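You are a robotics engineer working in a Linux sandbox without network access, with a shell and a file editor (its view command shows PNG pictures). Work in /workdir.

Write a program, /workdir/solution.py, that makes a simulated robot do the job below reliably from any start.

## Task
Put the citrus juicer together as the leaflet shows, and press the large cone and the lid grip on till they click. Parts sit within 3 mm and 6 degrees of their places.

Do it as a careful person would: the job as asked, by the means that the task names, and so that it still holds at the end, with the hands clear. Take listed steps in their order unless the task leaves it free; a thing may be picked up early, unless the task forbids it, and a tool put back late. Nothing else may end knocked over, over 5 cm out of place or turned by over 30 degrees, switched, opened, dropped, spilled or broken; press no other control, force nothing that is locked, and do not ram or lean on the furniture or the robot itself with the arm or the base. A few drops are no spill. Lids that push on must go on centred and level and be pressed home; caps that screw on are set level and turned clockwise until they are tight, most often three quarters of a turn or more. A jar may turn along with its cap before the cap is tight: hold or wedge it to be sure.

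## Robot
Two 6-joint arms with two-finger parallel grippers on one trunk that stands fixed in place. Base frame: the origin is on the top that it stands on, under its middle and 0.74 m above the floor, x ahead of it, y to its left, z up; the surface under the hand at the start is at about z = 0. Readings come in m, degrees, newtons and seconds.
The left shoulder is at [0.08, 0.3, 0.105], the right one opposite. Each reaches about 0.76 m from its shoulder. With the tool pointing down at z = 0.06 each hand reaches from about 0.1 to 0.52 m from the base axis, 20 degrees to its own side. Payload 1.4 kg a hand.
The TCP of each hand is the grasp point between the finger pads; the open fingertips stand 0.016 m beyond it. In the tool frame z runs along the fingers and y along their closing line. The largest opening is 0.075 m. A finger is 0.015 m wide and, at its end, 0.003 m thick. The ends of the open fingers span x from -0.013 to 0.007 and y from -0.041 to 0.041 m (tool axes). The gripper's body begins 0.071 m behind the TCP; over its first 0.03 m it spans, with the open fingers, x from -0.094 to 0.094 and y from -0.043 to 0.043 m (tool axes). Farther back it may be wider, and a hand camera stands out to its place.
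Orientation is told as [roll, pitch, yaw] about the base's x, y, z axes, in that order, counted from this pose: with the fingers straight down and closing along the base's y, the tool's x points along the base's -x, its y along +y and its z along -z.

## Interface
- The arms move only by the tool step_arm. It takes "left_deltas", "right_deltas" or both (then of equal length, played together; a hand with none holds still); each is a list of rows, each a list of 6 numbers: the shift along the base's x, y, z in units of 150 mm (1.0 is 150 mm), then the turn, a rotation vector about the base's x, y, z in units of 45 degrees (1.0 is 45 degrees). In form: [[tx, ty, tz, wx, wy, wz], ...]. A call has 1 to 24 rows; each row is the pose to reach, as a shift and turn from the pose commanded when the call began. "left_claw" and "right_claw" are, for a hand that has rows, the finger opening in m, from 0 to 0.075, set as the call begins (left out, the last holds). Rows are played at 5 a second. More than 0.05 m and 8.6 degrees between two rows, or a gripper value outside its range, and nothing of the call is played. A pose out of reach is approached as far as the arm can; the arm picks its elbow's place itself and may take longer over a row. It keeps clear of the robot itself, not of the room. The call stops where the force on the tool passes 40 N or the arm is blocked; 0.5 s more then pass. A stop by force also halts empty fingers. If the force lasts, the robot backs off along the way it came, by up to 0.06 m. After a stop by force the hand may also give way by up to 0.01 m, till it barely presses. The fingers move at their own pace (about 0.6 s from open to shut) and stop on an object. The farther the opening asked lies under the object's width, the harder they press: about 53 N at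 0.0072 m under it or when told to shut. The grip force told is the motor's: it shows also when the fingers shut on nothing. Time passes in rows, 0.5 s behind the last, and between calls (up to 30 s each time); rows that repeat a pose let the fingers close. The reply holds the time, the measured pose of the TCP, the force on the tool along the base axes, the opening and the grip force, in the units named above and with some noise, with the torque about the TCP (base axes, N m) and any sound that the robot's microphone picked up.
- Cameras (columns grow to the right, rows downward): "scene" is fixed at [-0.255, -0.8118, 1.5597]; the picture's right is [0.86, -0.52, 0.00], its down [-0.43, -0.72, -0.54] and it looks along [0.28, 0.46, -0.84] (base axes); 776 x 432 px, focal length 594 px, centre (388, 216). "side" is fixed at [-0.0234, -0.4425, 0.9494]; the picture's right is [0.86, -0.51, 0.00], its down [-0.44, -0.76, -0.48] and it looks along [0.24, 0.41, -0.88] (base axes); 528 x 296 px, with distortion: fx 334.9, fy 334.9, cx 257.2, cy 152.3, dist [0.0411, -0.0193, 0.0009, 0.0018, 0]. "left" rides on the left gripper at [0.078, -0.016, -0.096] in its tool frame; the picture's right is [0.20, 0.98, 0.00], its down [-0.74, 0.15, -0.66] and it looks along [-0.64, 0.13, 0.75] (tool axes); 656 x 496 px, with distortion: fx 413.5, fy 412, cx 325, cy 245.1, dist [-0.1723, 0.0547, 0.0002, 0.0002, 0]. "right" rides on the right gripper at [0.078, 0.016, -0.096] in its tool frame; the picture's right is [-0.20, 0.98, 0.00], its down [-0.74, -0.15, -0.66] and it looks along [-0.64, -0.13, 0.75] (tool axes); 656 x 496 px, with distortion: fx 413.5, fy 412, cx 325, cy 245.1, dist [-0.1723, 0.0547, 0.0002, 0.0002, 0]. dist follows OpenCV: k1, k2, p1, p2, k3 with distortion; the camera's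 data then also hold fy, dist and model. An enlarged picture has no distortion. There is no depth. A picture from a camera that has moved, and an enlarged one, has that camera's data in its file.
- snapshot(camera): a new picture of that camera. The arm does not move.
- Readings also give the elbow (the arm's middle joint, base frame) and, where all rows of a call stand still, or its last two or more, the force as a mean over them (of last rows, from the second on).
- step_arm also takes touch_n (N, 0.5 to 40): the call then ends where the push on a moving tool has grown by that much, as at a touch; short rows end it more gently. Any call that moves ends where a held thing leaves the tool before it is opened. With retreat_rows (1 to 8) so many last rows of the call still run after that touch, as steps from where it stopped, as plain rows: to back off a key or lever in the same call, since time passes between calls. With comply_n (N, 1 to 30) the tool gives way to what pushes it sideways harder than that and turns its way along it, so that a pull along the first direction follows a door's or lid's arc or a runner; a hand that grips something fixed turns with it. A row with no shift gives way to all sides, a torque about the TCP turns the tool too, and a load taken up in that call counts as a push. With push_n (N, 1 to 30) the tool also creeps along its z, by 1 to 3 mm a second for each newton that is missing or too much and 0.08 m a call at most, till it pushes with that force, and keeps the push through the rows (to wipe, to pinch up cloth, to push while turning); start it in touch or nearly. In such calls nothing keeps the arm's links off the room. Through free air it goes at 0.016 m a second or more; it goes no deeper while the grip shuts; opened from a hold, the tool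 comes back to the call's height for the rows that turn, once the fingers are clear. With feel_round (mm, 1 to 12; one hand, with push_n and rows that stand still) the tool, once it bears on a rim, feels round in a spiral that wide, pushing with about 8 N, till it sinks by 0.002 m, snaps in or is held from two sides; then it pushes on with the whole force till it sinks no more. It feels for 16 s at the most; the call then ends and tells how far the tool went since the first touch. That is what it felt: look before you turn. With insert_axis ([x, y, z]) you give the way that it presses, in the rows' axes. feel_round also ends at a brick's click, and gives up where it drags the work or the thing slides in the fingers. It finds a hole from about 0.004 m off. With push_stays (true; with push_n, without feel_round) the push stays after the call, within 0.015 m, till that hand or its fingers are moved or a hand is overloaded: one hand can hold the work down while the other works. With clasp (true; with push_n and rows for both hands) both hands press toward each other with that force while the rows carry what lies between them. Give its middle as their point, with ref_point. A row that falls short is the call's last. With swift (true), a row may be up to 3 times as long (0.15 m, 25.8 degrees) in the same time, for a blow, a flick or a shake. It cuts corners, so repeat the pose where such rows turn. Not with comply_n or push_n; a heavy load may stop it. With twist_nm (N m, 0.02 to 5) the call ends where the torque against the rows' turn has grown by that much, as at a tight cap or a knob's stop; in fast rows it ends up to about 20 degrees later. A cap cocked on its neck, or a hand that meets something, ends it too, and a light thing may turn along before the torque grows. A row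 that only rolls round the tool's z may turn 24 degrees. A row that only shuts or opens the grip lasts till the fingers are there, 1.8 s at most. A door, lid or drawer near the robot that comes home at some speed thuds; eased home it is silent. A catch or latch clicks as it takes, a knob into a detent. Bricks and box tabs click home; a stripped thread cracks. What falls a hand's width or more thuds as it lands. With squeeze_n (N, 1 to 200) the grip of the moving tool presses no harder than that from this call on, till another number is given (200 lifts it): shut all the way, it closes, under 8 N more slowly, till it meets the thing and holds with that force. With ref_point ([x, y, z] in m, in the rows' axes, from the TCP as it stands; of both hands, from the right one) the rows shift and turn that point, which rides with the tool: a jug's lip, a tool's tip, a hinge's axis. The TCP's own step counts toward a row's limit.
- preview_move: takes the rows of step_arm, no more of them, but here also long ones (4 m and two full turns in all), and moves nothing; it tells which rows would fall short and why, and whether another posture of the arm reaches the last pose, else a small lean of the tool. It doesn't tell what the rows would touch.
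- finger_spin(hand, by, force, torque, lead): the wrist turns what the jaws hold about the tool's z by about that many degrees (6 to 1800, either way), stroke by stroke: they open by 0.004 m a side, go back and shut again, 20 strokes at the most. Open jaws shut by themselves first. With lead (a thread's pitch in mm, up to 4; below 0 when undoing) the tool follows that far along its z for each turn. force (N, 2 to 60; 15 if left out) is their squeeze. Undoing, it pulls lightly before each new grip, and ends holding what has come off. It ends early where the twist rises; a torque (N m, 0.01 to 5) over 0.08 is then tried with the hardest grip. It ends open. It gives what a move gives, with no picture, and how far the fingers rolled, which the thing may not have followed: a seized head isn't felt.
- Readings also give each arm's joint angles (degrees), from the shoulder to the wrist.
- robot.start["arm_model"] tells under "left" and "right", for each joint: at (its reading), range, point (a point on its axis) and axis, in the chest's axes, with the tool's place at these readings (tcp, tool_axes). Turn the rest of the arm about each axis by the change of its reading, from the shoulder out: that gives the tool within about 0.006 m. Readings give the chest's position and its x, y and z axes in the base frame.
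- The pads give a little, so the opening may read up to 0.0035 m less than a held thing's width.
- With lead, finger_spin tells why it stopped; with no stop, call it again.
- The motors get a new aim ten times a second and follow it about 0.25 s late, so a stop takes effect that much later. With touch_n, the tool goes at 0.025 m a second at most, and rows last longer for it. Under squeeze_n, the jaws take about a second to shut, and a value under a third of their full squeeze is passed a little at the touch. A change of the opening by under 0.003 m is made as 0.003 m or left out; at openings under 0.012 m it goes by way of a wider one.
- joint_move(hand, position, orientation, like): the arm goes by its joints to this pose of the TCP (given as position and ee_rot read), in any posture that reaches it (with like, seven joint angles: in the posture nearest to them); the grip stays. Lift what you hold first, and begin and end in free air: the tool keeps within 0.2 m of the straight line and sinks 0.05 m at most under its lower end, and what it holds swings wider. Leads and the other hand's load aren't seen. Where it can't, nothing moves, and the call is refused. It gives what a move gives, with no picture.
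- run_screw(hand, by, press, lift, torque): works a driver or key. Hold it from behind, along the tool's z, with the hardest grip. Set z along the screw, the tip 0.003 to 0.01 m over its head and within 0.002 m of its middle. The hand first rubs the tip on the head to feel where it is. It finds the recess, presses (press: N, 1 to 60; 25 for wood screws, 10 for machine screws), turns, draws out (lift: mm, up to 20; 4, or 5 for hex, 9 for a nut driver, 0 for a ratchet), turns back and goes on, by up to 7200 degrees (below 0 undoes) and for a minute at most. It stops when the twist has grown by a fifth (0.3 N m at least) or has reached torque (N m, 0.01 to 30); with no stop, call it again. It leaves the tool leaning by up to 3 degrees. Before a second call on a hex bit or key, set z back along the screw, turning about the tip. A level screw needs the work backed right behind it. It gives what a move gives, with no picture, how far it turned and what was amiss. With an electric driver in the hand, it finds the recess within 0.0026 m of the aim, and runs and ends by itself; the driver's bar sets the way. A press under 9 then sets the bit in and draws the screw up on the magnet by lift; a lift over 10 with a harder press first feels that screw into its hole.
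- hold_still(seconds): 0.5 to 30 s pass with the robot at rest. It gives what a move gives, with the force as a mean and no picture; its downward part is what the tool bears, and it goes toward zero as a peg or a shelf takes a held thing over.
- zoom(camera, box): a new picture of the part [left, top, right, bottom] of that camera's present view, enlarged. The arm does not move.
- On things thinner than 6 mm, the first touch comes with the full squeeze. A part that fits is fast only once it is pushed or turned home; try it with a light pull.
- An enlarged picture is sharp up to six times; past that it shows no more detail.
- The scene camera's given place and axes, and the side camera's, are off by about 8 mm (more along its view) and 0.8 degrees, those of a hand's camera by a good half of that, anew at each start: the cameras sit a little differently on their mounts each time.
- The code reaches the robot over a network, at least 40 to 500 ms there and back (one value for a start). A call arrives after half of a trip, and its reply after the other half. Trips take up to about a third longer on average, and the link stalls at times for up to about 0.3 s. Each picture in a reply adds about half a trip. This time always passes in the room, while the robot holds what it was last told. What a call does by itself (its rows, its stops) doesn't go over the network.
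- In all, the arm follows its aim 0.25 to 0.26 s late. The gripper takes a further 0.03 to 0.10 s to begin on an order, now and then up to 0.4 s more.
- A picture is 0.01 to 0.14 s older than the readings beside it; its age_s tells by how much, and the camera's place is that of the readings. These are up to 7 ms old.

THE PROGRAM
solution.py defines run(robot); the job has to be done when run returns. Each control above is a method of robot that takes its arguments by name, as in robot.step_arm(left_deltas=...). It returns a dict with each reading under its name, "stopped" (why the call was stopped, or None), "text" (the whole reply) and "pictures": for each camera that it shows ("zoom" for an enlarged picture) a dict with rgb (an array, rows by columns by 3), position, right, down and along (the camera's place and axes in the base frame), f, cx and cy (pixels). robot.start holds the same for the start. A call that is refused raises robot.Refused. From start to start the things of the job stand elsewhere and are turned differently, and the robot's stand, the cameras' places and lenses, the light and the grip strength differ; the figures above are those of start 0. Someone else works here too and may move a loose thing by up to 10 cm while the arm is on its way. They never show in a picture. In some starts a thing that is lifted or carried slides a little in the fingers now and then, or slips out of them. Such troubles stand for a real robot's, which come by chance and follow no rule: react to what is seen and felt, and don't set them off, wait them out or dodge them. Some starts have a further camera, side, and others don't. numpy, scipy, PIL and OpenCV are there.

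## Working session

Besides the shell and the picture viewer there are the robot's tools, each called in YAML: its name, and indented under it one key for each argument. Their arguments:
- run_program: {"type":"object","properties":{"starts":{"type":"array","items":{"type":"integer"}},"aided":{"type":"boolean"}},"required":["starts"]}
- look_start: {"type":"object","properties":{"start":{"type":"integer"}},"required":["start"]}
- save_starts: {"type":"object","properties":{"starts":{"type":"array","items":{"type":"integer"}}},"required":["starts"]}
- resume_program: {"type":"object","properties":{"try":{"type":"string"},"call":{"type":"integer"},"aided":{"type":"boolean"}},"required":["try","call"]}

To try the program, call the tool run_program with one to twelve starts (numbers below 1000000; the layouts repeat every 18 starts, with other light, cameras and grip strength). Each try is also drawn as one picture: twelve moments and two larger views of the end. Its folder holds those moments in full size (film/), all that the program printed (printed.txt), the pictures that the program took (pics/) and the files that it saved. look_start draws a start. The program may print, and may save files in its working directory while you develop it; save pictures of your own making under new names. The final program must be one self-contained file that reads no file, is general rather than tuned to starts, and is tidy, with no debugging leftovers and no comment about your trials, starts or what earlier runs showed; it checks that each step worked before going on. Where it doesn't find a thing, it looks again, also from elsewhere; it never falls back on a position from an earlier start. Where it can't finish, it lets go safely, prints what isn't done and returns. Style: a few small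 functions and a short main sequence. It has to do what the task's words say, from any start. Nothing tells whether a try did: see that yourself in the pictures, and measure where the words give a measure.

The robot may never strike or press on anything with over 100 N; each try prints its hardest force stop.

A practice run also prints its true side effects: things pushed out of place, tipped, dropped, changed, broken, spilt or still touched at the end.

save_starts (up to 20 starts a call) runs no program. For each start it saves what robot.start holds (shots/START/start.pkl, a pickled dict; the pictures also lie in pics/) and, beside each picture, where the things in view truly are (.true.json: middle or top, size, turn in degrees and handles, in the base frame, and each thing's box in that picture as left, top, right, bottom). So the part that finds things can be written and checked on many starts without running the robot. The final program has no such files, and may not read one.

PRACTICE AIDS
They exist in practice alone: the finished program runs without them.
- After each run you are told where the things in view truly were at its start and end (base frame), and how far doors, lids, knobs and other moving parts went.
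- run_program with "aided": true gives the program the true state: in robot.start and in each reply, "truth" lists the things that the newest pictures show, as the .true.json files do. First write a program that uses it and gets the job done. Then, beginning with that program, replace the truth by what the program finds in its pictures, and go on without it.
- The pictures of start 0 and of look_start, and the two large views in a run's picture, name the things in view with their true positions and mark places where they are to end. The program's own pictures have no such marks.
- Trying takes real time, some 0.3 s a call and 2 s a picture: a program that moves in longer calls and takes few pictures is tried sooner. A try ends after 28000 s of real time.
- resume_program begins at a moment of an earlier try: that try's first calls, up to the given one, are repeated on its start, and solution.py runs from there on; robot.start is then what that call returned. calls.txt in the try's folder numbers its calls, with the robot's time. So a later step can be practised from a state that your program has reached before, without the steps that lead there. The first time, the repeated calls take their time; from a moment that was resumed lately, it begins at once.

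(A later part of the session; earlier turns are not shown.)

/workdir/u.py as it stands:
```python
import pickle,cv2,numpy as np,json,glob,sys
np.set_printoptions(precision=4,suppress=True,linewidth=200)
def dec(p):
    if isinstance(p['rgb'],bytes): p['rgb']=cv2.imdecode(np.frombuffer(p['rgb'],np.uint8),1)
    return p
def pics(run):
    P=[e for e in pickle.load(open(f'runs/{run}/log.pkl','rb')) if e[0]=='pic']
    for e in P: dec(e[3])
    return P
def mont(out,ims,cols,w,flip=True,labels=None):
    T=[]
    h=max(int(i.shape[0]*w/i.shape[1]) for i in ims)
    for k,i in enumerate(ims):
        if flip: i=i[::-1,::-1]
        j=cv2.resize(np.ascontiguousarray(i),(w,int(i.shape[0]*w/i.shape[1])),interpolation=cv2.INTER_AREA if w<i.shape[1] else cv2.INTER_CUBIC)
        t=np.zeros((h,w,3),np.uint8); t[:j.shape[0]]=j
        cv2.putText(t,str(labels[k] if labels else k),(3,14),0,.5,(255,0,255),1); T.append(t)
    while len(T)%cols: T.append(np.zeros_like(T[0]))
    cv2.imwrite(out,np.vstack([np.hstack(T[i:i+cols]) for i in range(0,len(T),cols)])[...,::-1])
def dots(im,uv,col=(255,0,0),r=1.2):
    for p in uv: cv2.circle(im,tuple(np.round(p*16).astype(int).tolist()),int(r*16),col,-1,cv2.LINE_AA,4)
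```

run_program:
  starts: [240,241,242,243,244,245,246,247,248,249,250,251]

```text
start 240: the program ran to its end; ended at 1212 s after 631 calls; force stops 0; side effects: none; picture: runs/038_start240/film.png
truly, at the start (base frame, m): juicer motor base middle [0.411, 0.145, 0.038], turned -90.0 degrees; drive shaft middle [0.245, 0.286, 0.062], turned -91.0 degrees; juice jug middle [0.222, 0.498, 0.051], turned 36.0 degrees; green collar middle [0.315, 0.337, 0.015], turned -104.0 degrees; white strainer middle [0.282, -0.211, 0.028], turned -89.0 degrees; pulp disc middle [0.456, 0.313, 0.017], turned -91.0 degrees; small cone middle [0.209, -0.035, 0.031], turned -146.0 degrees; juicer lid middle [0.428, -0.064, 0.045], turned -89.0 degrees; large cone middle [0.507, 0.451, 0.037], turned 133.0 degrees; lid grip middle [0.412, -0.213, 0.019], turned 48.0 degrees; blue drying board middle [0.367, 0.404, 0.017], turned -91.0 degrees; blue drying board middle [0.359, -0.135, 0.004], turned -89.0 degrees; red napkin middle [0.308, -0.472, 0.021], its own corners [[0.313, -0.452, 0.001], [0.404, -0.496, 0.002], [0.371, -0.39, 0.001], [0.207, -0.434, 0.001]], 33% lying open; juicer leaflet middle [0.655, 0.132, 0.133], turned -92.0 degrees
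truly, at the end (base frame, m): juicer motor base middle [0.411, 0.145, 0.038], turned -90.0 degrees; drive shaft middle [0.411, 0.144, 0.109], turned -88.0 degrees; juice jug middle [0.425, 0.132, 0.098], turned -41.0 degrees; green collar middle [0.41, 0.144, 0.109], turned -125.0 degrees; white strainer middle [0.41, 0.143, 0.14], turned -45.0 degrees; pulp disc middle [0.41, 0.143, 0.132], turned -118.0 degrees; small cone middle [0.411, 0.143, 0.163], turned -85.0 degrees; juicer lid middle [0.411, 0.144, 0.19], turned -61.0 degrees; large cone middle [0.411, 0.143, 0.172], turned 86.0 degrees; lid grip middle [0.411, 0.144, 0.225], turned 81.0 degrees; red napkin middle [0.308, -0.472, 0.021], its own corners [[0.313, -0.452, 0.001], [0.404, -0.496, 0.002], [0.371, -0.39, 0.001], [0.207, -0.434, 0.001]], 33% lying open; blue drying board middle [0.367, 0.404, 0.017], turned -91.0 degrees; blue drying board middle [0.359, -0.135, 0.004], turned -89.0 degrees

start 241: the program ran to its end; ended at 1132 s after 519 calls; force stops 0; side effects: none; picture: runs/038_start241/film.png
truly, at the start (base frame, m): juicer motor base middle [0.372, 0.056, 0.038], turned -86.0 degrees; drive shaft middle [0.255, 0.21, 0.062], turned -90.0 degrees; juice jug middle [0.273, 0.431, 0.051], turned -133.0 degrees; green collar middle [0.343, 0.225, 0.015], turned 83.0 degrees; white strainer middle [0.264, -0.276, 0.028], turned 176.0 degrees; pulp disc middle [0.465, 0.24, 0.017], turned -90.0 degrees; small cone middle [0.226, -0.075, 0.031], turned -170.0 degrees; juicer lid middle [0.445, -0.16, 0.045], turned -90.0 degrees; large cone middle [0.515, 0.375, 0.037], turned -94.0 degrees; lid grip middle [0.511, -0.392, 0.019], turned 169.0 degrees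; blue drying board middle [0.375, 0.33, 0.017], turned -90.0 degrees; blue drying board middle [0.375, -0.23, 0.004], turned -90.0 degrees; red napkin middle [0.308, -0.522, 0.021], its own corners [[0.313, -0.502, 0.001], [0.404, -0.546, 0.002], [0.371, -0.44, 0.001], [0.207, -0.484, 0.001]], 33% lying open; juicer leaflet middle [0.658, 0.053, 0.133], turned -92.0 degrees
truly, at the end (base frame, m): juicer motor base middle [0.372, 0.056, 0.038], turned -86.0 degrees; drive shaft middle [0.372, 0.056, 0.109], turned -82.0 degrees; juice jug middle [0.354, 0.062, 0.098], turned 161.0 degrees; green collar middle [0.372, 0.057, 0.109], turned 67.0 degrees; white strainer middle [0.372, 0.057, 0.14], turned -145.0 degrees; pulp disc middle [0.371, 0.057, 0.132], turned -119.0 degrees; small cone middle [0.371, 0.056, 0.163], turned -141.0 degrees; juicer lid middle [0.372, 0.057, 0.19], turned -81.0 degrees; large cone middle [0.371, 0.056, 0.172], turned -142.0 degrees; lid grip middle [0.372, 0.057, 0.225], turned -113.0 degrees; red napkin middle [0.308, -0.522, 0.021], its own corners [[0.313, -0.502, 0.001], [0.404, -0.546, 0.002], [0.371, -0.44, 0.001], [0.207, -0.484, 0.001]], 33% lying open; blue drying board middle [0.375, 0.33, 0.017], turned -90.0 degrees; blue drying board middle [0.375, -0.23, 0.004], turned -90.0 degrees
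the lid is not where it was; trying again

start 242: the program ran to its end; ended at 1034 s after 562 calls; force stops 0; side effects: none; picture: runs/038_start242/film.png
truly, at the start (base frame, m): juicer motor base middle [0.36, -0.098, 0.038], turned -89.0 degrees; drive shaft middle [0.255, 0.06, 0.062], turned -90.0 degrees; juice jug middle [0.245, 0.301, 0.051], turned 146.0 degrees; green collar middle [0.348, 0.135, 0.015], turned 131.0 degrees; white strainer middle [0.265, -0.452, 0.028], turned -95.0 degrees; pulp disc middle [0.465, 0.09, 0.017], turned -90.0 degrees; small cone middle [0.139, 0.02, 0.023], turned -163.0 degrees; juicer lid middle [0.425, -0.32, 0.045], turned -95.0 degrees; large cone middle [0.532, 0.273, 0.037], turned 41.0 degrees; lid grip middle [0.387, -0.508, 0.019], turned -62.0 degrees; blue drying board middle [0.375, 0.18, 0.017], turned -90.0 degrees; blue drying board middle [0.349, -0.384, 0.004], turned -95.0 degrees; juicer leaflet middle [0.663, -0.079, 0.133], turned -90.0 degrees; red napkin middle [0.308, -0.672, 0.021], its own corners [[0.313, -0.652, 0.001], [0.404, -0.696, 0.002], [0.371, -0.59, 0.001], [0.207, -0.634, 0.001]], 33% lying open
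truly, at the end (base frame, m): juicer motor base middle [0.36, -0.098, 0.038], turned -89.0 degrees; drive shaft middle [0.36, -0.098, 0.109], turned -149.0 degrees; juice jug middle [0.368, -0.081, 0.098], turned 65.0 degrees; green collar middle [0.36, -0.098, 0.109], turned 118.0 degrees; white strainer middle [0.36, -0.098, 0.14], turned -29.0 degrees; pulp disc middle [0.359, -0.098, 0.132], turned -118.0 degrees; small cone middle [0.36, -0.098, 0.163], turned 151.0 degrees; juicer lid middle [0.36, -0.098, 0.19], turned -59.0 degrees; large cone middle [0.36, -0.098, 0.172], turned -17.0 degrees; lid grip middle [0.36, -0.098, 0.225], turned 4.0 degrees; blue drying board middle [0.349, -0.384, 0.004], turned -95.0 degrees; blue drying board middle [0.375, 0.18, 0.017], turned -90.0 degrees; red napkin middle [0.308, -0.672, 0.021], its own corners [[0.313, -0.652, 0.001], [0.404, -0.696, 0.002], [0.371, -0.59, 0.001], [0.207, -0.634, 0.001]], 33% lying open

start 243: the program ran to its end; ended at 1500 s after 751 calls; force stops 0; side effects: none; picture: runs/038_start243/film.png
truly, at the start (base frame, m): juicer motor base middle [0.444, 0.066, 0.038], turned -84.0 degrees; drive shaft middle [0.24, 0.216, 0.062], turned -86.0 degrees; juice jug middle [0.286, 0.427, 0.051], turned -6.0 degrees; green collar middle [0.344, 0.215, 0.015], turned 68.0 degrees; white strainer middle [0.297, -0.305, 0.028], turned -90.0 degrees; pulp disc middle [0.447, 0.259, 0.017], turned -86.0 degrees; small cone middle [0.126, -0.093, 0.023], turned -147.0 degrees; juicer lid middle [0.445, -0.16, 0.045], turned -90.0 degrees; large cone middle [0.473, 0.377, 0.037], turned 81.0 degrees; lid grip middle [0.562, -0.282, 0.015], turned -105.0 degrees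; blue drying board middle [0.352, 0.343, 0.017], turned -86.0 degrees; blue drying board middle [0.375, -0.23, 0.004], turned -90.0 degrees; red napkin middle [0.308, -0.522, 0.021], its own corners [[0.313, -0.502, 0.001], [0.404, -0.546, 0.002], [0.371, -0.44, 0.001], [0.207, -0.484, 0.001]], 33% lying open; juicer leaflet middle [0.676, 0.092, 0.133], turned -91.0 degrees
truly, at the end (base frame, m): juicer motor base middle [0.444, 0.066, 0.038], turned -84.0 degrees; drive shaft middle [0.444, 0.065, 0.109], turned -83.0 degrees; juice jug middle [0.453, 0.049, 0.098], turned -64.0 degrees; green collar middle [0.444, 0.066, 0.109], turned 48.0 degrees; white strainer middle [0.444, 0.065, 0.14], turned -35.0 degrees; pulp disc middle [0.444, 0.065, 0.132], turned -115.0 degrees; small cone middle [0.444, 0.064, 0.163], turned -83.0 degrees; juicer lid middle [0.444, 0.065, 0.19], turned -72.0 degrees; large cone middle [0.444, 0.064, 0.172], turned 37.0 degrees; lid grip middle [0.444, 0.065, 0.225], turned -169.0 degrees; blue drying board middle [0.352, 0.343, 0.017], turned -86.0 degrees; red napkin middle [0.308, -0.522, 0.021], its own corners [[0.313, -0.502, 0.001], [0.404, -0.546, 0.002], [0.371, -0.44, 0.001], [0.207, -0.484, 0.001]], 33% lying open; blue drying board middle [0.375, -0.23, 0.004], turned -90.0 degrees
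the strainer slipped out; trying again
the strainer is not where it was; trying again

start 244: the program ran to its end; ended at 1318 s after 631 calls; force stops 0; side effects: none; picture: runs/038_start244/film.png
truly, at the start (base frame, m): juicer motor base middle [0.459, 0.004, 0.038], turned 93.0 degrees; drive shaft middle [0.235, 0.182, 0.062], turned -92.0 degrees; juice jug middle [0.288, 0.339, 0.051], turned 88.0 degrees; green collar middle [0.336, 0.18, 0.015], turned -47.0 degrees; white strainer middle [0.297, -0.355, 0.028], turned -90.0 degrees; pulp disc middle [0.446, 0.205, 0.017], turned -92.0 degrees; small cone middle [0.141, -0.184, 0.023], turned 90.0 degrees; juicer lid middle [0.445, -0.21, 0.045], turned -90.0 degrees; large cone middle [0.473, 0.4, 0.037], turned 65.0 degrees; lid grip middle [0.49, -0.384, 0.019], turned -66.0 degrees; blue drying board middle [0.359, 0.298, 0.017], turned -92.0 degrees; blue drying board middle [0.375, -0.28, 0.004], turned -90.0 degrees; red napkin middle [0.308, -0.572, 0.021], its own corners [[0.313, -0.552, 0.001], [0.404, -0.596, 0.002], [0.371, -0.49, 0.001], [0.207, -0.534, 0.001]], 33% lying open; juicer leaflet middle [0.66, 0.022, 0.133], turned -92.0 degrees
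truly, at the end (base frame, m): juicer motor base middle [0.459, 0.004, 0.038], turned 93.0 degrees; drive shaft middle [0.459, 0.003, 0.109], turned -90.0 degrees; juice jug middle [0.471, 0.018, 0.098], turned 52.0 degrees; green collar middle [0.46, 0.003, 0.109], turned -79.0 degrees; white strainer middle [0.46, 0.003, 0.14], turned -36.0 degrees; pulp disc middle [0.46, 0.003, 0.132], turned -108.0 degrees; small cone middle [0.46, 0.002, 0.163], turned -151.0 degrees; juicer lid middle [0.459, 0.003, 0.19], turned -67.0 degrees; large cone middle [0.46, 0.002, 0.172], turned 15.0 degrees; lid grip middle [0.459, 0.003, 0.225], turned -14.0 degrees; blue drying board middle [0.375, -0.28, 0.004], turned -90.0 degrees; blue drying board middle [0.359, 0.298, 0.017], turned -92.0 degrees; red napkin middle [0.308, -0.572, 0.021], its own corners [[0.313, -0.552, 0.001], [0.404, -0.596, 0.002], [0.371, -0.49, 0.001], [0.207, -0.534, 0.001]], 33% lying open

start 245: the program ran to its end; ended at 1088 s after 572 calls; force stops 0; side effects: none; picture: runs/038_start245/film.png
truly, at the start (base frame, m): juicer motor base middle [0.392, 0.1, 0.038], turned 179.0 degrees; drive shaft middle [0.223, 0.268, 0.062], turned -96.0 degrees; juice jug middle [0.232, 0.481, 0.051], turned 132.0 degrees; green collar middle [0.288, 0.272, 0.015], turned -17.0 degrees; white strainer middle [0.297, -0.255, 0.028], turned -90.0 degrees; pulp disc middle [0.386, 0.268, 0.017], turned 86.0 degrees; small cone middle [0.115, -0.04, 0.023], turned 86.0 degrees; juicer lid middle [0.445, -0.11, 0.045], turned -90.0 degrees; large cone middle [0.482, 0.432, 0.037], turned -56.0 degrees; lid grip middle [0.489, -0.304, 0.019], turned 89.0 degrees; blue drying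 board middle [0.355, 0.375, 0.017], turned -96.0 degrees; blue drying board middle [0.375, -0.18, 0.004], turned -90.0 degrees; red napkin middle [0.308, -0.472, 0.021], its own corners [[0.313, -0.452, 0.001], [0.404, -0.496, 0.002], [0.371, -0.39, 0.001], [0.207, -0.434, 0.001]], 33% lying open; juicer leaflet middle [0.668, 0.095, 0.133], turned -88.0 degrees
truly, at the end (base frame, m): juicer motor base middle [0.392, 0.1, 0.038], turned 179.0 degrees; drive shaft middle [0.391, 0.1, 0.109], turned -125.0 degrees; juice jug middle [0.402, 0.116, 0.098], turned 61.0 degrees; green collar middle [0.392, 0.1, 0.109], turned -34.0 degrees; white strainer middle [0.392, 0.1, 0.14], turned -42.0 degrees; pulp disc middle [0.391, 0.101, 0.132], turned 51.0 degrees; small cone middle [0.391, 0.1, 0.163], turned 176.0 degrees; juicer lid middle [0.391, 0.1, 0.19], turned -72.0 degrees; large cone middle [0.391, 0.1, 0.172], turned -104.0 degrees; lid grip middle [0.391, 0.1, 0.225], turned 136.0 degrees; red napkin middle [0.308, -0.472, 0.021], its own corners [[0.313, -0.452, 0.001], [0.404, -0.496, 0.002], [0.371, -0.39, 0.001], [0.207, -0.434, 0.001]], 33% lying open; blue drying board middle [0.355, 0.375, 0.017], turned -96.0 degrees; blue drying board middle [0.375, -0.18, 0.004], turned -90.0 degrees

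start 246: the program ran to its end; ended at 1108 s after 567 calls; force stops 0; side effects: none; picture: runs/038_start246/film.png
truly, at the start (base frame, m): juicer motor base middle [0.337, -0.003, 0.038], turned -7.0 degrees; drive shaft middle [0.255, 0.16, 0.062], turned -90.0 degrees; juice jug middle [0.272, 0.327, 0.051], turned -145.0 degrees; green collar middle [0.33, 0.125, 0.015], turned -168.0 degrees; white strainer middle [0.297, -0.355, 0.028], turned -90.0 degrees; pulp disc middle [0.465, 0.19, 0.017], turned -90.0 degrees; small cone middle [0.151, -0.118, 0.023], turned -153.0 degrees; juicer lid middle [0.445, -0.21, 0.045], turned -90.0 degrees; large cone middle [0.484, 0.307, 0.037], turned 11.0 degrees; lid grip middle [0.325, -0.219, 0.019], turned -13.0 degrees; blue drying board middle [0.375, 0.28, 0.017], turned -90.0 degrees; blue drying board middle [0.375, -0.28, 0.004], turned -90.0 degrees; red napkin middle [0.308, -0.572, 0.021], its own corners [[0.313, -0.552, 0.001], [0.404, -0.596, 0.002], [0.371, -0.49, 0.001], [0.207, -0.534, 0.001]], 33% lying open; juicer leaflet middle [0.665, -0.027, 0.133], turned -88.0 degrees
truly, at the end (base frame, m): juicer motor base middle [0.337, -0.003, 0.038], turned -7.0 degrees; drive shaft middle [0.337, -0.003, 0.109], turned -64.0 degrees; juice jug middle [0.319, 0.005, 0.098], turned 155.0 degrees; green collar middle [0.337, -0.003, 0.109], turned -122.0 degrees; white strainer middle [0.337, -0.003, 0.14], turned -32.0 degrees; pulp disc middle [0.337, -0.002, 0.132], turned -125.0 degrees; small cone middle [0.337, -0.003, 0.163], turned -125.0 degrees; juicer lid middle [0.337, -0.003, 0.19], turned -61.0 degrees; large cone middle [0.337, -0.003, 0.172], turned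 -33.0 degrees; lid grip middle [0.337, -0.003, 0.225], turned 15.0 degrees; blue drying board middle [0.375, -0.28, 0.004], turned -90.0 degrees; blue drying board middle [0.375, 0.28, 0.017], turned -90.0 degrees; red napkin middle [0.308, -0.572, 0.021], its own corners [[0.313, -0.552, 0.001], [0.404, -0.596, 0.002], [0.371, -0.49, 0.001], [0.207, -0.534, 0.001]], 33% lying open
the lid slipped out; trying again

start 247: the program ran to its end; ended at 1135 s after 582 calls; force stops 0; side effects: none; picture: runs/038_start247/film.png
truly, at the start (base frame, m): juicer motor base middle [0.43, 0.009, 0.038], turned -177.0 degrees; drive shaft middle [0.251, 0.165, 0.062], turned -90.0 degrees; juice jug middle [0.289, 0.381, 0.051], turned 33.0 degrees; green collar middle [0.296, 0.187, 0.015], turned -82.0 degrees; white strainer middle [0.284, -0.345, 0.028], turned -92.0 degrees; pulp disc middle [0.461, 0.193, 0.017], turned -90.0 degrees; small cone middle [0.121, -0.13, 0.023], turned -23.0 degrees; juicer lid middle [0.437, -0.205, 0.045], turned -92.0 degrees; large cone middle [0.51, 0.344, 0.037], turned 155.0 degrees; lid grip middle [0.449, -0.437, 0.019], turned -76.0 degrees; blue drying board middle [0.371, 0.284, 0.017], turned -90.0 degrees; blue drying board middle [0.364, -0.273, 0.004], turned -92.0 degrees; red napkin middle [0.308, -0.572, 0.021], its own corners [[0.313, -0.552, 0.001], [0.404, -0.596, 0.002], [0.371, -0.49, 0.001], [0.207, -0.534, 0.001]], 33% lying open; juicer leaflet middle [0.652, 0.045, 0.133], turned -90.0 degrees
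truly, at the end (base frame, m): juicer motor base middle [0.43, 0.009, 0.038], turned -177.0 degrees; drive shaft middle [0.43, 0.009, 0.109], turned -112.0 degrees; juice jug middle [0.446, -0.002, 0.098], turned -36.0 degrees; white strainer middle [0.43, 0.009, 0.14], turned -44.0 degrees; pulp disc middle [0.43, 0.009, 0.132], turned -116.0 degrees; small cone middle [0.429, 0.008, 0.163], turned 10.0 degrees; juicer lid middle [0.43, 0.009, 0.19], turned -71.0 degrees; large cone middle [0.429, 0.008, 0.172], turned 113.0 degrees; lid grip middle [0.43, 0.009, 0.225], turned -16.0 degrees; blue drying board middle [0.371, 0.284, 0.017], turned -90.0 degrees; blue drying board middle [0.364, -0.273, 0.004], turned -92.0 degrees; red napkin middle [0.308, -0.572, 0.021], its own corners [[0.313, -0.552, 0.001], [0.404, -0.596, 0.002], [0.371, -0.49, 0.001], [0.207, -0.534, 0.001]], 33% lying open

start 248: the program ran to its end; ended at 1373 s after 566 calls; force stops 0; side effects: none; picture: runs/038_start248/film.png
truly, at the start (base frame, m): juicer motor base middle [0.326, 0.215, 0.038], turned 4.0 degrees; drive shaft middle [0.244, 0.369, 0.062], turned -85.0 degrees; juice jug middle [0.228, 0.595, 0.051], turned 127.0 degrees; green collar middle [0.349, 0.356, 0.015], turned -132.0 degrees; white strainer middle [0.278, -0.158, 0.028], turned -90.0 degrees; pulp disc middle [0.451, 0.418, 0.017], turned -85.0 degrees; small cone middle [0.221, 0.076, 0.031], turned -116.0 degrees; juicer lid middle [0.425, -0.013, 0.045], turned -90.0 degrees; large cone middle [0.408, 0.629, 0.037], turned -73.0 degrees; lid grip middle [0.499, -0.174, 0.019], turned -96.0 degrees; red napkin middle [0.308, -0.372, 0.021], its own corners [[0.313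, -0.352, 0.001], [0.404, -0.396, 0.002], [0.371, -0.29, 0.001], [0.207, -0.334, 0.001]], 33% lying open; blue drying board middle [0.353, 0.499, 0.017], turned -85.0 degrees; blue drying board middle [0.355, -0.083, 0.004], turned -90.0 degrees; juicer leaflet middle [0.654, 0.223, 0.133], turned -92.0 degrees
truly, at the end (base frame, m): juicer motor base middle [0.331, 0.163, 0.038], turned 4.0 degrees; drive shaft middle [0.331, 0.163, 0.109], turned -121.0 degrees; juice jug middle [0.345, 0.176, 0.098], turned 42.0 degrees; green collar middle [0.331, 0.163, 0.109], turned -169.0 degrees; white strainer middle [0.331, 0.162, 0.14], turned -55.0 degrees; pulp disc middle [0.331, 0.162, 0.132], turned -130.0 degrees; small cone middle [0.332, 0.162, 0.163], turned -121.0 degrees; juicer lid middle [0.332, 0.162, 0.19], turned -84.0 degrees; large cone middle [0.332, 0.162, 0.172], turned -143.0 degrees; lid grip middle [0.332, 0.162, 0.225], turned -74.0 degrees; red napkin middle [0.308, -0.372, 0.021], its own corners [[0.313, -0.352, 0.001], [0.404, -0.396, 0.002], [0.371, -0.29, 0.001], [0.207, -0.334, 0.001]], 33% lying open; blue drying board middle [0.353, 0.499, 0.017], turned -85.0 degrees; blue drying board middle [0.355, -0.083, 0.004], turned -90.0 degrees; juicer leaflet middle [0.654, 0.223, 0.133], turned -92.0 degrees
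the lid slipped out; trying again

start 249: the program ran to its end; ended at 1378 s after 610 calls; force stops 0; side effects: none; picture: runs/038_start249/film.png
truly, at the start (base frame, m): juicer motor base middle [0.384, 0.007, 0.038], turned -21.0 degrees; drive shaft middle [0.253, 0.173, 0.062], turned -87.0 degrees; juice jug middle [0.224, 0.389, 0.051], turned 97.0 degrees; green collar middle [0.332, 0.198, 0.015], turned 7.0 degrees; white strainer middle [0.294, -0.362, 0.028], turned -89.0 degrees; pulp disc middle [0.461, 0.216, 0.017], turned -87.0 degrees; small cone middle [0.106, -0.137, 0.023], turned -118.0 degrees; juicer lid middle [0.439, -0.214, 0.045], turned -89.0 degrees; large cone middle [0.499, 0.42, 0.037], turned 111.0 degrees; lid grip middle [0.452, -0.348, 0.019], turned 39.0 degrees; blue drying board middle [0.37, -0.286, 0.004], turned -89.0 degrees; blue drying board middle [0.365, 0.3, 0.017], turned -87.0 degrees; red napkin middle [0.308, -0.572, 0.021], its own corners [[0.313, -0.552, 0.001], [0.404, -0.596, 0.002], [0.371, -0.49, 0.001], [0.207, -0.534, 0.001]], 33% lying open; juicer leaflet middle [0.674, 0.064, 0.133], turned -89.0 degrees
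truly, at the end (base frame, m): juicer motor base middle [0.384, 0.007, 0.038], turned -21.0 degrees; drive shaft middle [0.385, 0.007, 0.109], turned -78.0 degrees; juice jug middle [0.403, 0.009, 0.098], turned 5.0 degrees; green collar middle [0.384, 0.007, 0.109], turned -25.0 degrees; white strainer middle [0.384, 0.008, 0.14], turned -29.0 degrees; pulp disc middle [0.384, 0.007, 0.132], turned -147.0 degrees; small cone middle [0.385, 0.007, 0.163], turned -76.0 degrees; juicer lid middle [0.385, 0.007, 0.19], turned -59.0 degrees; large cone middle [0.385, 0.007, 0.172], turned 54.0 degrees; lid grip middle [0.385, 0.007, 0.225], turned 87.0 degrees; blue drying board middle [0.365, 0.3, 0.017], turned -87.0 degrees; blue drying board middle [0.37, -0.286, 0.004], turned -89.0 degrees; red napkin middle [0.308, -0.572, 0.021], its own corners [[0.313, -0.552, 0.001], [0.404, -0.596, 0.002], [0.371, -0.49, 0.001], [0.207, -0.534, 0.001]], 33% lying open
the pulp disc is not where it was; trying again
the lid slipped out; trying again

start 250: the program ran to its end; ended at 1069 s after 565 calls; force stops 0; side effects: none; picture: runs/038_start250/film.png
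truly, at the start (base frame, m): juicer motor base middle [0.385, 0.097, 0.038], turned -1.0 degrees; drive shaft middle [0.257, 0.276, 0.062], turned -89.0 degrees; juice jug middle [0.21, 0.475, 0.051], turned -51.0 degrees; green collar middle [0.324, 0.284, 0.015], turned -167.0 degrees; white strainer middle [0.263, -0.27, 0.028], turned 180.0 degrees; pulp disc middle [0.444, 0.313, 0.017], turned -136.0 degrees; small cone middle [0.232, -0.07, 0.031], turned 46.0 degrees; juicer lid middle [0.445, -0.11, 0.045], turned -90.0 degrees; large cone middle [0.527, 0.48, 0.037], turned -119.0 degrees; lid grip middle [0.494, -0.304, 0.019], turned 116.0 degrees; blue drying board middle [0.375, 0.398, 0.017], turned -89.0 degrees; blue drying board middle [0.375, -0.18, 0.004], turned -90.0 degrees; red napkin middle [0.308, -0.472, 0.021], its own corners [[0.313, -0.452, 0.001], [0.404, -0.496, 0.002], [0.371, -0.39, 0.001], [0.207, -0.434, 0.001]], 33% lying open; juicer leaflet middle [0.665, 0.123, 0.133], turned -93.0 degrees
truly, at the end (base frame, m): juicer motor base middle [0.385, 0.097, 0.038], turned -1.0 degrees; drive shaft middle [0.384, 0.098, 0.109], turned -122.0 degrees; juice jug middle [0.369, 0.087, 0.098], turned -145.0 degrees; green collar middle [0.384, 0.098, 0.109], turned 160.0 degrees; white strainer middle [0.384, 0.098, 0.14], turned -125.0 degrees; pulp disc middle [0.384, 0.099, 0.132], turned -168.0 degrees; small cone middle [0.384, 0.099, 0.163], turned 118.0 degrees; juicer lid middle [0.384, 0.099, 0.19], turned -77.0 degrees; large cone middle [0.384, 0.099, 0.172], turned -173.0 degrees; lid grip middle [0.384, 0.099, 0.225], turned 168.0 degrees; red napkin middle [0.308, -0.472, 0.021], its own corners [[0.313, -0.452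, 0.001], [0.404, -0.496, 0.002], [0.371, -0.39, 0.001], [0.207, -0.434, 0.001]], 33% lying open; blue drying board middle [0.375, 0.398, 0.017], turned -89.0 degrees; blue drying board middle [0.375, -0.18, 0.004], turned -90.0 degrees
the lid slipped out; trying again

start 251: the program ran to its end; ended at 1149 s after 538 calls; force stops 0; side effects: none; picture: runs/038_start251/film.png
truly, at the start (base frame, m): juicer motor base middle [0.404, 0.005, 0.038], turned -107.0 degrees; drive shaft middle [0.23, 0.185, 0.062], turned -95.0 degrees; juice jug middle [0.29, 0.37, 0.051], turned 85.0 degrees; green collar middle [0.308, 0.204, 0.015], turned 123.0 degrees; white strainer middle [0.253, -0.377, 0.028], turned -89.0 degrees; pulp disc middle [0.442, 0.198, 0.017], turned -95.0 degrees; small cone middle [0.14, -0.147, 0.023], turned -23.0 degrees; juicer lid middle [0.445, -0.21, 0.045], turned -90.0 degrees; large cone middle [0.422, 0.309, 0.037], turned -101.0 degrees; lid grip middle [0.499, -0.354, 0.019], turned 148.0 degrees; blue drying board middle [0.36, 0.295, 0.017], turned -95.0 degrees; blue drying board middle [0.375, -0.28, 0.004], turned -90.0 degrees; red napkin middle [0.308, -0.572, 0.021], its own corners [[0.313, -0.552, 0.001], [0.404, -0.596, 0.002], [0.371, -0.49, 0.001], [0.207, -0.534, 0.001]], 33% lying open; juicer leaflet middle [0.66, 0.03, 0.133], turned -91.0 degrees
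truly, at the end (base frame, m): juicer motor base middle [0.404, 0.005, 0.038], turned -107.0 degrees; drive shaft middle [0.404, 0.005, 0.109], turned -51.0 degrees; juice jug middle [0.42, 0.014, 0.098], turned 28.0 degrees; green collar middle [0.403, 0.005, 0.109], turned 105.0 degrees; white strainer middle [0.403, 0.005, 0.14], turned -13.0 degrees; pulp disc middle [0.403, 0.006, 0.132], turned -121.0 degrees; small cone middle [0.403, 0.005, 0.163], turned 10.0 degrees; juicer lid middle [0.404, 0.005, 0.19], turned -58.0 degrees; large cone middle [0.403, 0.005, 0.172], turned -141.0 degrees; lid grip middle [0.404, 0.005, 0.225], turned -165.0 degrees; blue drying board middle [0.36, 0.295, 0.017], turned -95.0 degrees; blue drying board middle [0.375, -0.28, 0.004], turned -90.0 degrees; red napkin middle [0.308, -0.572, 0.021], its own corners [[0.313, -0.552, 0.001], [0.404, -0.596, 0.002], [0.371, -0.49, 0.001], [0.207, -0.534, 0.001]], 33% lying open
```

```bash
cd /workdir && ls runs/038_start246 && for s in 246 248 249 250; do echo == $s; cat runs/038_start$s/printed.txt | cut -c1-300; done; head -5 runs/038_start246/calls.txt | cut -c1-300; cat at.sh; grep -n -i "left the\|slip\|thud" runs/038_start2*/calls.txt | cut -c1-260 | head -30
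```

```text
calls.txt
film
film.png
pics
printed.txt
solution.py
== 246
the lid slipped out; trying again
== 248
the lid slipped out; trying again
== 249
the pulp disc is not where it was; trying again
the lid slipped out; trying again
== 250
the lid slipped out; trying again
1 3.2 s step_arm
2 3.4 s zoom
3 7.0 s step_arm
4 7.1 s zoom
5 10.9 s step_arm
#!/bin/sh
# at.sh run fromcall tocall [grep-v]
f=$(ls -d runs/$1*)/out.txt
awk -v a=$2 -v b=$3 '/^#/{n=substr($1,2)+0} n>=a&&n<=b' $f | grep -Ev "${4:-^$}" | sed -E "s/stopped in row ([0-9]+) \((left|right) hand\): /STOP\1 /; s/; the commanded pose is now the measured one//g; s/\. /  /g; s/ +/ /g; s/\[ /[/g; s/ \]/]/g; s/ n[0-9]+ inn/ inn/; s/ sd [0-9.]+//" | cut -c1-${W:-140}
```

View /workdir/runs/038_start248/film.png

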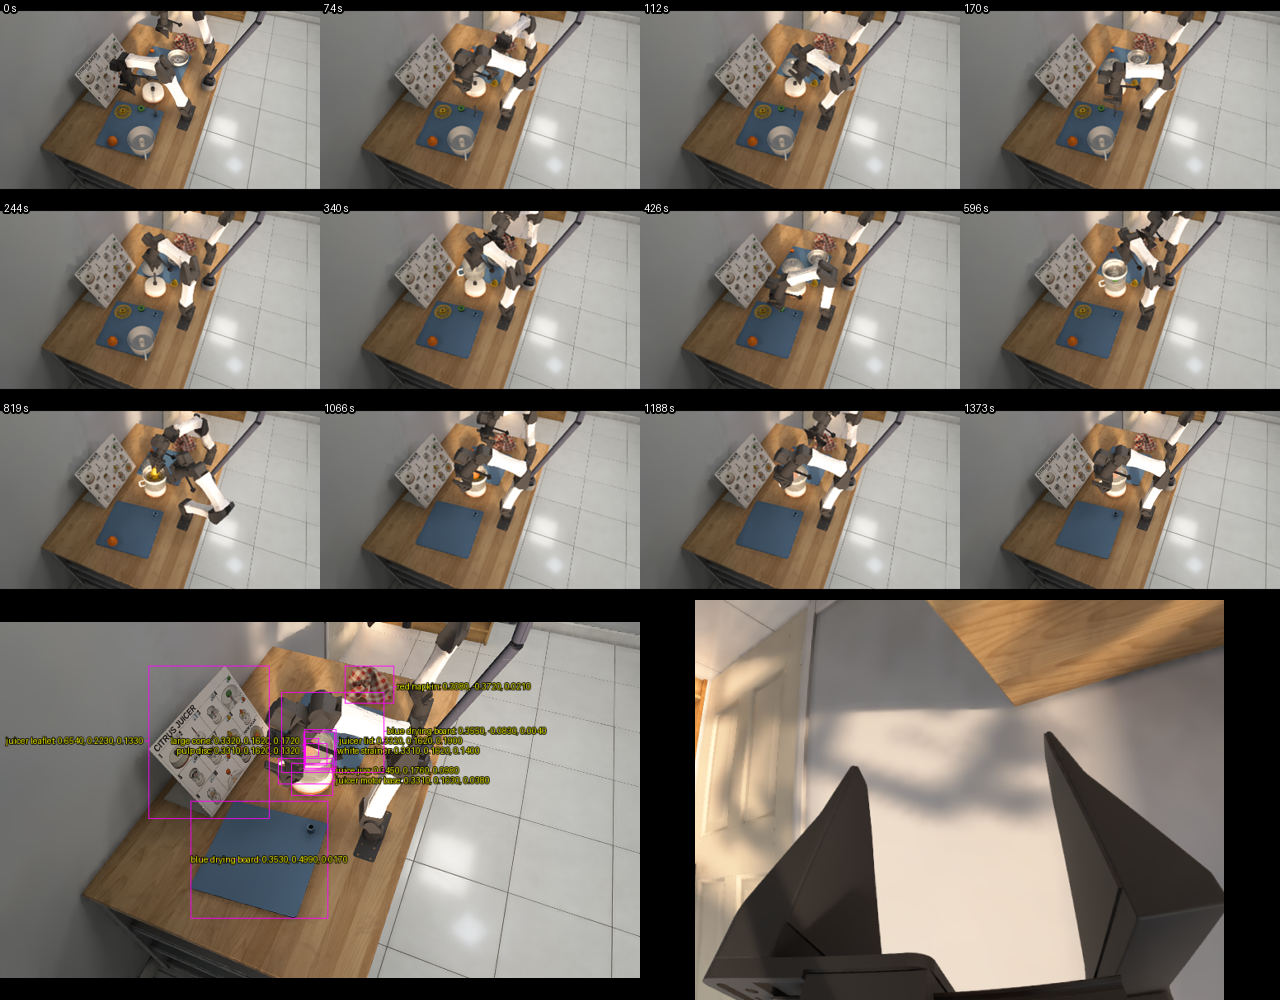

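View /workdir/runs/038_start247/film.png

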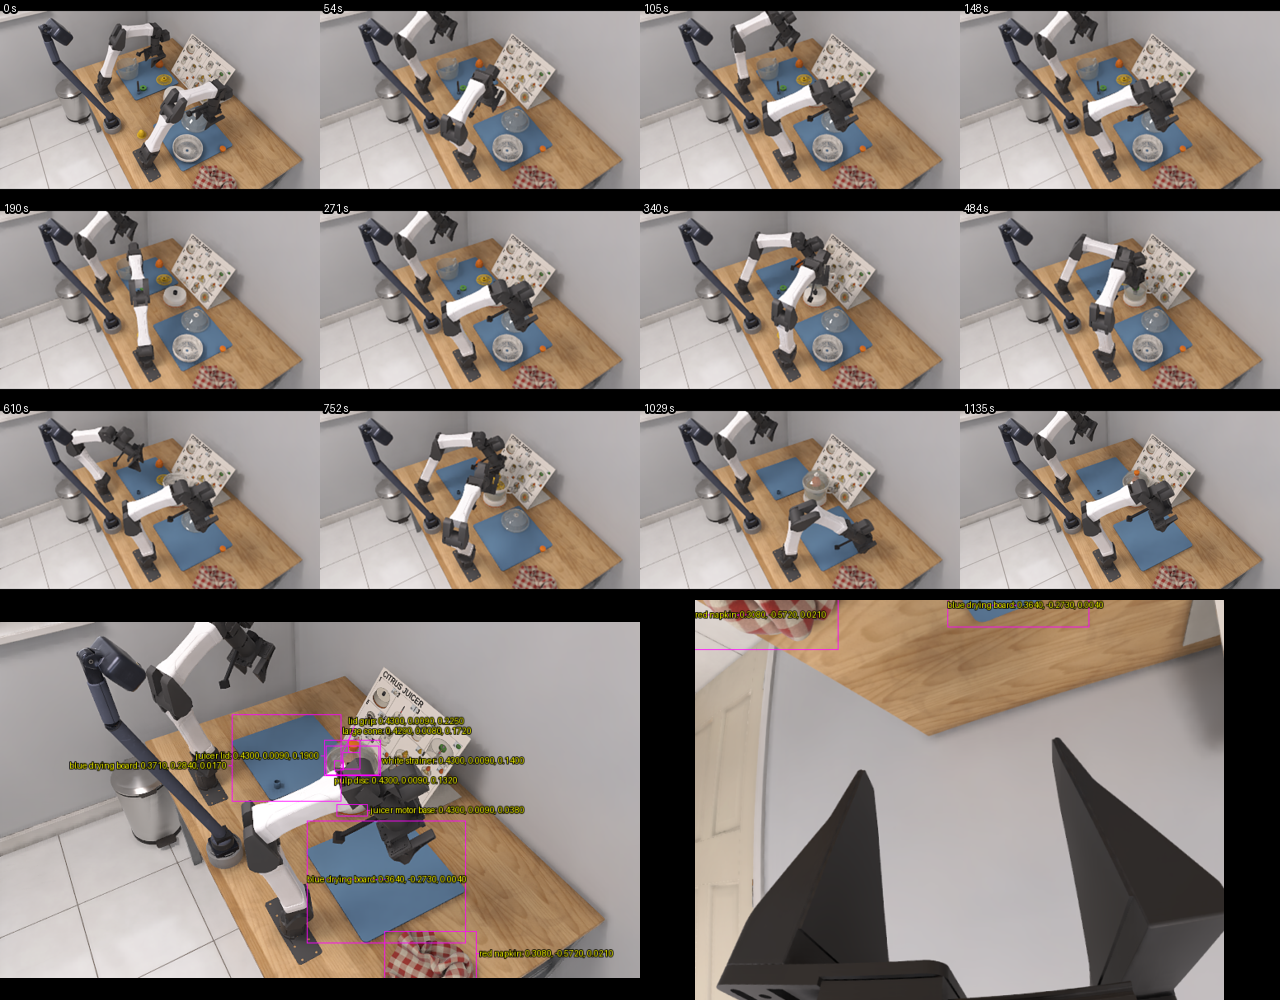

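```bash
cd /workdir && for r in 031 032 033 034 035 036 037 038; do echo -n "$r ($(ls -d runs/${r}_* 2>/dev/null| wc -l)): "; cat runs/${r}_*/printed.txt runs/${r}_*/out.txt 2>/dev/null | grep -o "the [a-z ]* slipped out; trying" | sort | uniq -c | tr '\n' ';'; echo; done; grep -n "slipped" src/*.py; ls runs/038_start246/pics | wc -l; ls runs/038_start246/pics | tail -5; cat show.py
```

```text
031 (1): 
032 (12):       1 the jug slipped out; trying;      1 the lid grip slipped out; trying;
033 (3):       3 the shaft slipped out; trying;
034 (3):       3 the shaft slipped out; trying;
035 (12):       1 the collar slipped out; trying;      1 the lid slipped out; trying;      1 the strainer slipped out; trying;
036 (12): 
037 (12):       1 the collar slipped out; trying;      1 the large cone slipped out; trying;      1 the lid grip slipped out; trying;      2 the strainer slipped out; trying;
038 (12):       4 the lid slipped out; trying;      1 the strainer slipped out; trying;
src/e_arm.py:144:                raise Setback(f'the {part.name} slipped out')
src/h_job.py:156:            raise Setback(f'the {part.name} slipped out')
462
608_zoom.png
613_zoom.json
613_zoom.png
615_zoom.json
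615_zoom.png
# show.py run cols width pics...  -> v/a.png with fits drawn
from u import *
def load(run): return pickle.load(open(glob.glob(f'runs/{run}*/log.pkl')[0],'rb'))
def rgb(p): return cv2.imdecode(np.frombuffer(p['jpg'],np.uint8),1)
if __name__=='__main__':
    L=load(sys.argv[1]); P={e[1]:e for e in L if e[0]=='pic'}; ims=[]; lab=[]
    for a in sys.argv[4:]:
        i=int(a.rstrip('r')); im=rgb(P[i][3]); im=(255*(im/max(np.percentile(im,99),60)).clip(0,1)**.7).astype(np.uint8); t=f'{i}{P[i][2][0]}'
        for e in L:
            if e[0]=='fit' and e[1]==i and a[-1]!='r': dots(im,e[3]['uv'].clip(-50,2000),(255,0,0),1.3); t+=f" {e[2][:5]} {e[3]['score']:.2f}"
        ims.append(im); lab.append(t)
    mont('v/a.png',ims,int(sys.argv[2]),int(sys.argv[3]),labels=lab)
```

```bash
cd /workdir && cat src/e_*.py
```

```text
# ---------------------------------------------------------------- the arms

JOINTS = [0, 1, 3, 4, 5, 6]
NOD, FLEX = ([1], [2]), ([3, 4], [0, 1])  # the shoulder for height, the wrist for the two ways across
FRICTION = np.array([.25, .85, .75, .7, .5, .5]) * DEG
STIFFNESS = np.array([80, 80, 80, 10, 10, 10])
SLACK = np.array([.12, .12, .15, .25, .25, .25]) * DEG
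ELBOW_STRAIGHT = 20 * DEG


class Chain:
    """The kinematics of an arm as its readings have them."""

    def __init__(self, start, side):
        model, chest = start['arm_model'][side], framed(start['chest axes'], start['chest position'])
        self.zero, self.limits = np.radians(model['at'])[JOINTS], np.radians(model['range'])[JOINTS]
        self.limits[2, 0] = ELBOW_STRAIGHT
        self.points = apply(chest, np.array(model['point'])[JOINTS])
        self.axes = unit(np.array(model['axis'])[JOINTS]) @ chest[:3, :3].T
        self.tool = chest @ framed(model['tool_axes'], model['tcp'])
        self.screws = np.zeros((6, 4, 4))
        self.screws[:, :3, :3], self.screws[:, :3, 3] = skew(self.axes), np.cross(self.points, self.axes)

    def forward(self, joints):
        """Tool poses, joint axes and joint places."""
        angles = (joints - self.zero)[..., None, None]
        links = np.eye(4) + np.sin(angles) * self.screws + (1 - np.cos(angles)) * (self.screws @ self.screws)
        for i in range(1, 6):
            links[..., i, :, :] = links[..., i - 1, :, :] @ links[..., i, :, :]
        axes, points = ((links[..., :3, :3] @ v[..., None])[..., 0] for v in (self.axes, self.points))
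        return links[..., 5, :, :] @ self.tool, axes, points + links[..., :3, 3]

    def solve(self, goals, seed=None):
        """Joint angles for tool poses, and how far they are from their limits (-1: out of reach)."""
        joints = np.tile(self.zero if seed is None else seed, goals.shape[:-2] + (1,))
        if seed is None:
            wrist = goals[..., :3, 3] - .16 * goals[..., :3, 2] - self.points[0]
            joints[..., 0] = np.arctan2(wrist[..., 1], wrist[..., 0]) * self.axes[0, 2]
        for _ in range(16):
            at, axes, points = self.forward(joints)
            miss = change(at, goals) * [1, 1, 1, .2, .2, .2]
            if abs(miss).max() < 2e-5:
                break
            pull = np.concatenate([np.cross(axes, at[..., None, :3, 3] - points), .2 * axes], -1)
            step = np.linalg.solve(pull @ pull.swapaxes(-1, -2) + 1e-5 * np.eye(6), pull @ miss[..., None])[..., 0]
            step /= np.maximum(1, 2 * abs(step).max(-1, keepdims=True))
            joints = np.clip(joints + step, *self.limits.T)
        room = np.minimum(joints - self.limits[:, 0], self.limits[:, 1] - joints).min(-1)
        return joints, np.where(norm(miss, axis=-1) < .001, room, -1)


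class Arm:
    """An arm. Its true pose is its reading with the errors of its stand and of its joints."""

    def __init__(self, cell, side):
        self.cell, self.side, self.chain = cell, side, Chain(cell.robot.start, side)
        self.shoulder, self.joints, self.load = self.chain.points[0], self.chain.zero, None
        self.stand, self.offsets, self.slack = np.eye(4), np.zeros(6), np.zeros(6)
        self.friction = np.outer([-1, 1], FRICTION)
        cell.belief.enrol(self, np.r_[[.004] * 3, [.01] * 3, [.012] * 3, [.04] * 3, SLACK])
        self.read(cell.robot.start)
        self.aimed, self.eye = self.joints, Eye(cell, side, self)
        self.fingers = Part(cell.belief, 'fingers', OPEN_FINGERS, carrier=self, local=np.eye(4))

    def read(self, reply):
        turn = Rotation.from_euler('xyz', reply[self.side + '_ee_rot'], degrees=True).as_rotvec()
        at = pose(turn, reply[self.side + '_position']) @ pointing(0, 0)
        self.note(at, np.radians(reply[self.side + '_joint angles'])[JOINTS])
        self.opening, self.squeezes = reply[self.side + '_grip_width'], reply[self.side + '_grasp_force'] > 10

    def note(self, at, joints):
        """Take in a new reading of the tool's pose. The joints' slack changes as they move."""
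        joints = self.chain.solve(at, joints)[0]
        keep = np.exp(-max(norm(joints - self.joints) - .002, 0) / .4)
        self.cell.belief.widen(self.slots[12:], SLACK * np.sqrt(1 - keep ** 2), keep)
        self.joints, self.slack = joints, self.slack * keep

    def posture(self, joints):
        """True tool pose, joint axes and joint places for these readings."""
        at, axes, points = self.chain.forward(joints + self.offsets + self.slack)
        return self.stand @ at, axes @ self.stand[:3, :3].T, apply(self.stand, points)

    def place(self):
        return self.posture(self.joints)[0]

    def solve(self, goals, near=False):
        """Readings that bring the tool truly to these poses, and their room to the limits."""
        error = self.offsets + self.slack
        joints, room = self.chain.solve(inv(self.stand) @ goals, self.joints + error if near else None)
        return joints - error, room - abs(error[2])

    def sway(self):
        _, axes, points = self.posture(self.joints)
        turns = np.c_[np.cross(points, axes), axes].T
        sway = np.zeros((6, len(self.cell.belief.cov)))
        sway[:, self.slots] = np.hstack([adjoint(pose(shift=self.shoulder)), turns, turns])
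        return sway

    def correct(self, step):
        self.stand = changed(self.stand, step[:6], self.shoulder)
        self.offsets, self.slack = self.offsets + step[6:12], self.slack + step[12:]

    def bearing(self, point):
        return np.arctan2(*(point - self.shoulder)[1::-1])

    def nodded(self, joints, angle):
        """A posture, raised by the shoulder."""
        return joints - np.eye(6)[1] * angle

    def turned(self, joints, outward):
        """A posture, turned by an angle from straight ahead toward the arm's own side."""
        return np.r_[np.sign(self.shoulder[1]) * self.chain.axes[0, 2] * outward, joints[1:]]

    def solids(self, opening):
        """Fingers, hand and camera, each with its pose in the tool's frame."""
        fingers = [(finger, pose(shift=Y * side * opening / 2)) for finger, side in zip(FINGERS, (1, -1))]
        return fingers + [(solid, np.eye(4)) for solid in HAND] + [(CAMERA, self.eye.local)]

    def skeleton(self, joints):
        """The tool's pose, and the line through the links up to the motor that juts out of the wrist."""
        tool, axes, points = self.posture(joints)
        return tool, np.vstack([points[:5], points[4] + .03 * axes[4] * np.sign(axes[4] @ (points[4] - points[5]))])

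    def body(self):
        """The solids of the hand and the links, each with its pose."""
        tool, pivots = self.skeleton(self.joints)
        links = [Solid(np.vstack([a + LINK.corners, b + LINK.corners])) for a, b in zip(pivots, pivots[1:])]
        return [(solid, tool @ at) for solid, at in self.solids(self.opening)] + [(link, np.eye(4)) for link in links]

    def command(self, aims, opening=None, **options):
        """Send the joints' aims, one for each row."""
        aims = np.clip(aims, *(self.chain.limits + [DEG / 2, -DEG / 2]).T)
        if opening is not None:
            options[self.side + '_claw'] = float(np.clip(opening, 0, WIDEST))
        for rows in np.array_split(aims, (len(aims) + 23) // 24):
            poses = self.chain.forward(np.vstack([self.aimed, rows]))[0]
            deltas = change(poses[0], poses[1:]) / np.repeat([.15, 45 * DEG], 3)
            reply = self.cell.call('step_arm', **{self.side + '_deltas': deltas.tolist()}, **options)
            stop = reply['stopped'] or ('out of reach' in reply['text'] and 'a pose is out of reach')
            self.aimed = self.joints if stop else rows[-1]
            if self.load and self.opening < .6 * self.load.design.pinch[2] - .001:
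                part, self.load = self.load, None
                self.cell.lose(part)
                raise Setback(f'the {part.name} slipped out')
            if stop or 'leant on' in reply['text']:
                raise Setback(stop or 'an arm touched something')

    def play(self, path, opening=None, free=True):
        """Follow a path of readings, each joint aimed past it by what its friction holds back.
        In free air, what the joints end off the path tells their friction better; if that is much,
        something is in the way, and the arm goes back."""
        weight, lead, aims = self.load.design.weight if self.load else 0, np.zeros(6), []
        for step, joints in zip(np.diff([self.joints, *path], axis=0), path):
            lead = np.clip(lead + 10 * step, *self.friction)
            aims.append(joints + lead + self.strain(joints, weight))
        self.command(self.ramp(aims[0])[:-1] + aims + [aims[-1], aims[-1], aims[-1] - lead], opening)
        if free and norm((self.posture(path[-1])[0] - self.place())[:3, 3]) > .025:
            self.play(path[norm(path - self.joints, axis=1).argmin()::-1], free=False)
            raise Setback('something is in the way')
        if free:
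            self.friction += (self.friction == lead) * (path[-1] - self.joints) / 4
            self.friction = np.clip(self.friction, np.outer([-1.7, .3], FRICTION), np.outer([-.3, 1.7], FRICTION))

    def strain(self, joints, force):
        """How far past a posture the soft joints are aimed to bear a downward force at the pads."""
        tool, axes, points = self.chain.forward(joints)
        return np.cross(axes, apply(tool, PAD * Z) - points)[:, 2] * force / STIFFNESS

    def ramp(self, aim):
        """Small steps from the last aim to another."""
        return list(np.linspace(self.aimed, aim, int(abs(aim - self.aimed).sum() / (4 * DEG)) + 2)[1:])

    def glide(self, goal, stride=.008, free=True):
        """Move the tool in a straight line."""
        step = change(self.place(), goal)
        count = int(max(norm(step[:3]) / stride, norm(step[3:]) / (3 * DEG))) + 3
        path, room = self.solve(changed(self.place(), np.outer(eased(count), step)), near=True)
        if room[-1] < -.5:
            raise Setback('a pose is out of reach')
        self.play(path, free=free)

    def nudge(self, point, shift, joints, ways):
        """Shift a point that moves with the tool by a few joints alone, which spares the others' friction."""
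        _, axes, points = self.posture(self.joints)
        pull, step = np.cross(axes, point - points)[np.ix_(joints, ways)], np.zeros(6)
        step[joints] = np.linalg.lstsq(pull.T, shift[ways], rcond=.2)[0]
        self.play(self.joints + np.outer(eased(3 + int(norm(shift[ways]) / .002)), step), free=False)

    def lift(self, height, free=True):
        """Raise the tool: straight up as far as it reaches, and the rest by the shoulder."""
        heights = np.linspace(0, height, 9)
        straight = heights[self.solve(raised(self.place(), heights), near=True)[1] > -.5].max(initial=0)
        self.glide(raised(self.place(), straight), free=free)
        if straight < height:
            self.nudge(self.place()[:3, 3], Z * (height - straight), *NOD)

    def settle(self, goal, within, spot=PAD * Z, free=True):
        """Glide to a pose, and nudge a spot of the tool's frame to where it should be. Tells what is left."""
        for _ in range(6):
            point = apply(self.place(), spot)
            miss = apply(goal, spot) - point
            if norm(miss[:2]) > .003 or abs(miss[2]) > .006 or norm(change(self.place(), goal)[3:]) > 2 * DEG:
                self.glide(goal, .005, free)
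            elif abs(miss[2]) > within + .001:
                self.nudge(point, miss, *NOD)
            elif norm(miss[:2]) > within:
                self.nudge(point, miss, *FLEX)
            else:
                break
        return norm(apply(goal, spot) - apply(self.place(), spot))

    def relax(self):
        self.command(self.ramp(self.joints) + [self.joints])

    def grip(self, opening, **options):
        """Rest where the arm is, and move the fingers."""
        self.command(self.ramp(self.joints) + [self.joints] * 5, opening, **options)

    def bear_down(self, tool, force):
        """Push the pads straight down from a tool pose, by the give of the joints."""
        joints = self.solve(tool, near=True)[0]
        lead = self.strain(joints, -force)
        aim = joints + lead + np.clip(lead, -FRICTION, FRICTION)
        self.command(self.ramp(aim) + [aim])
```

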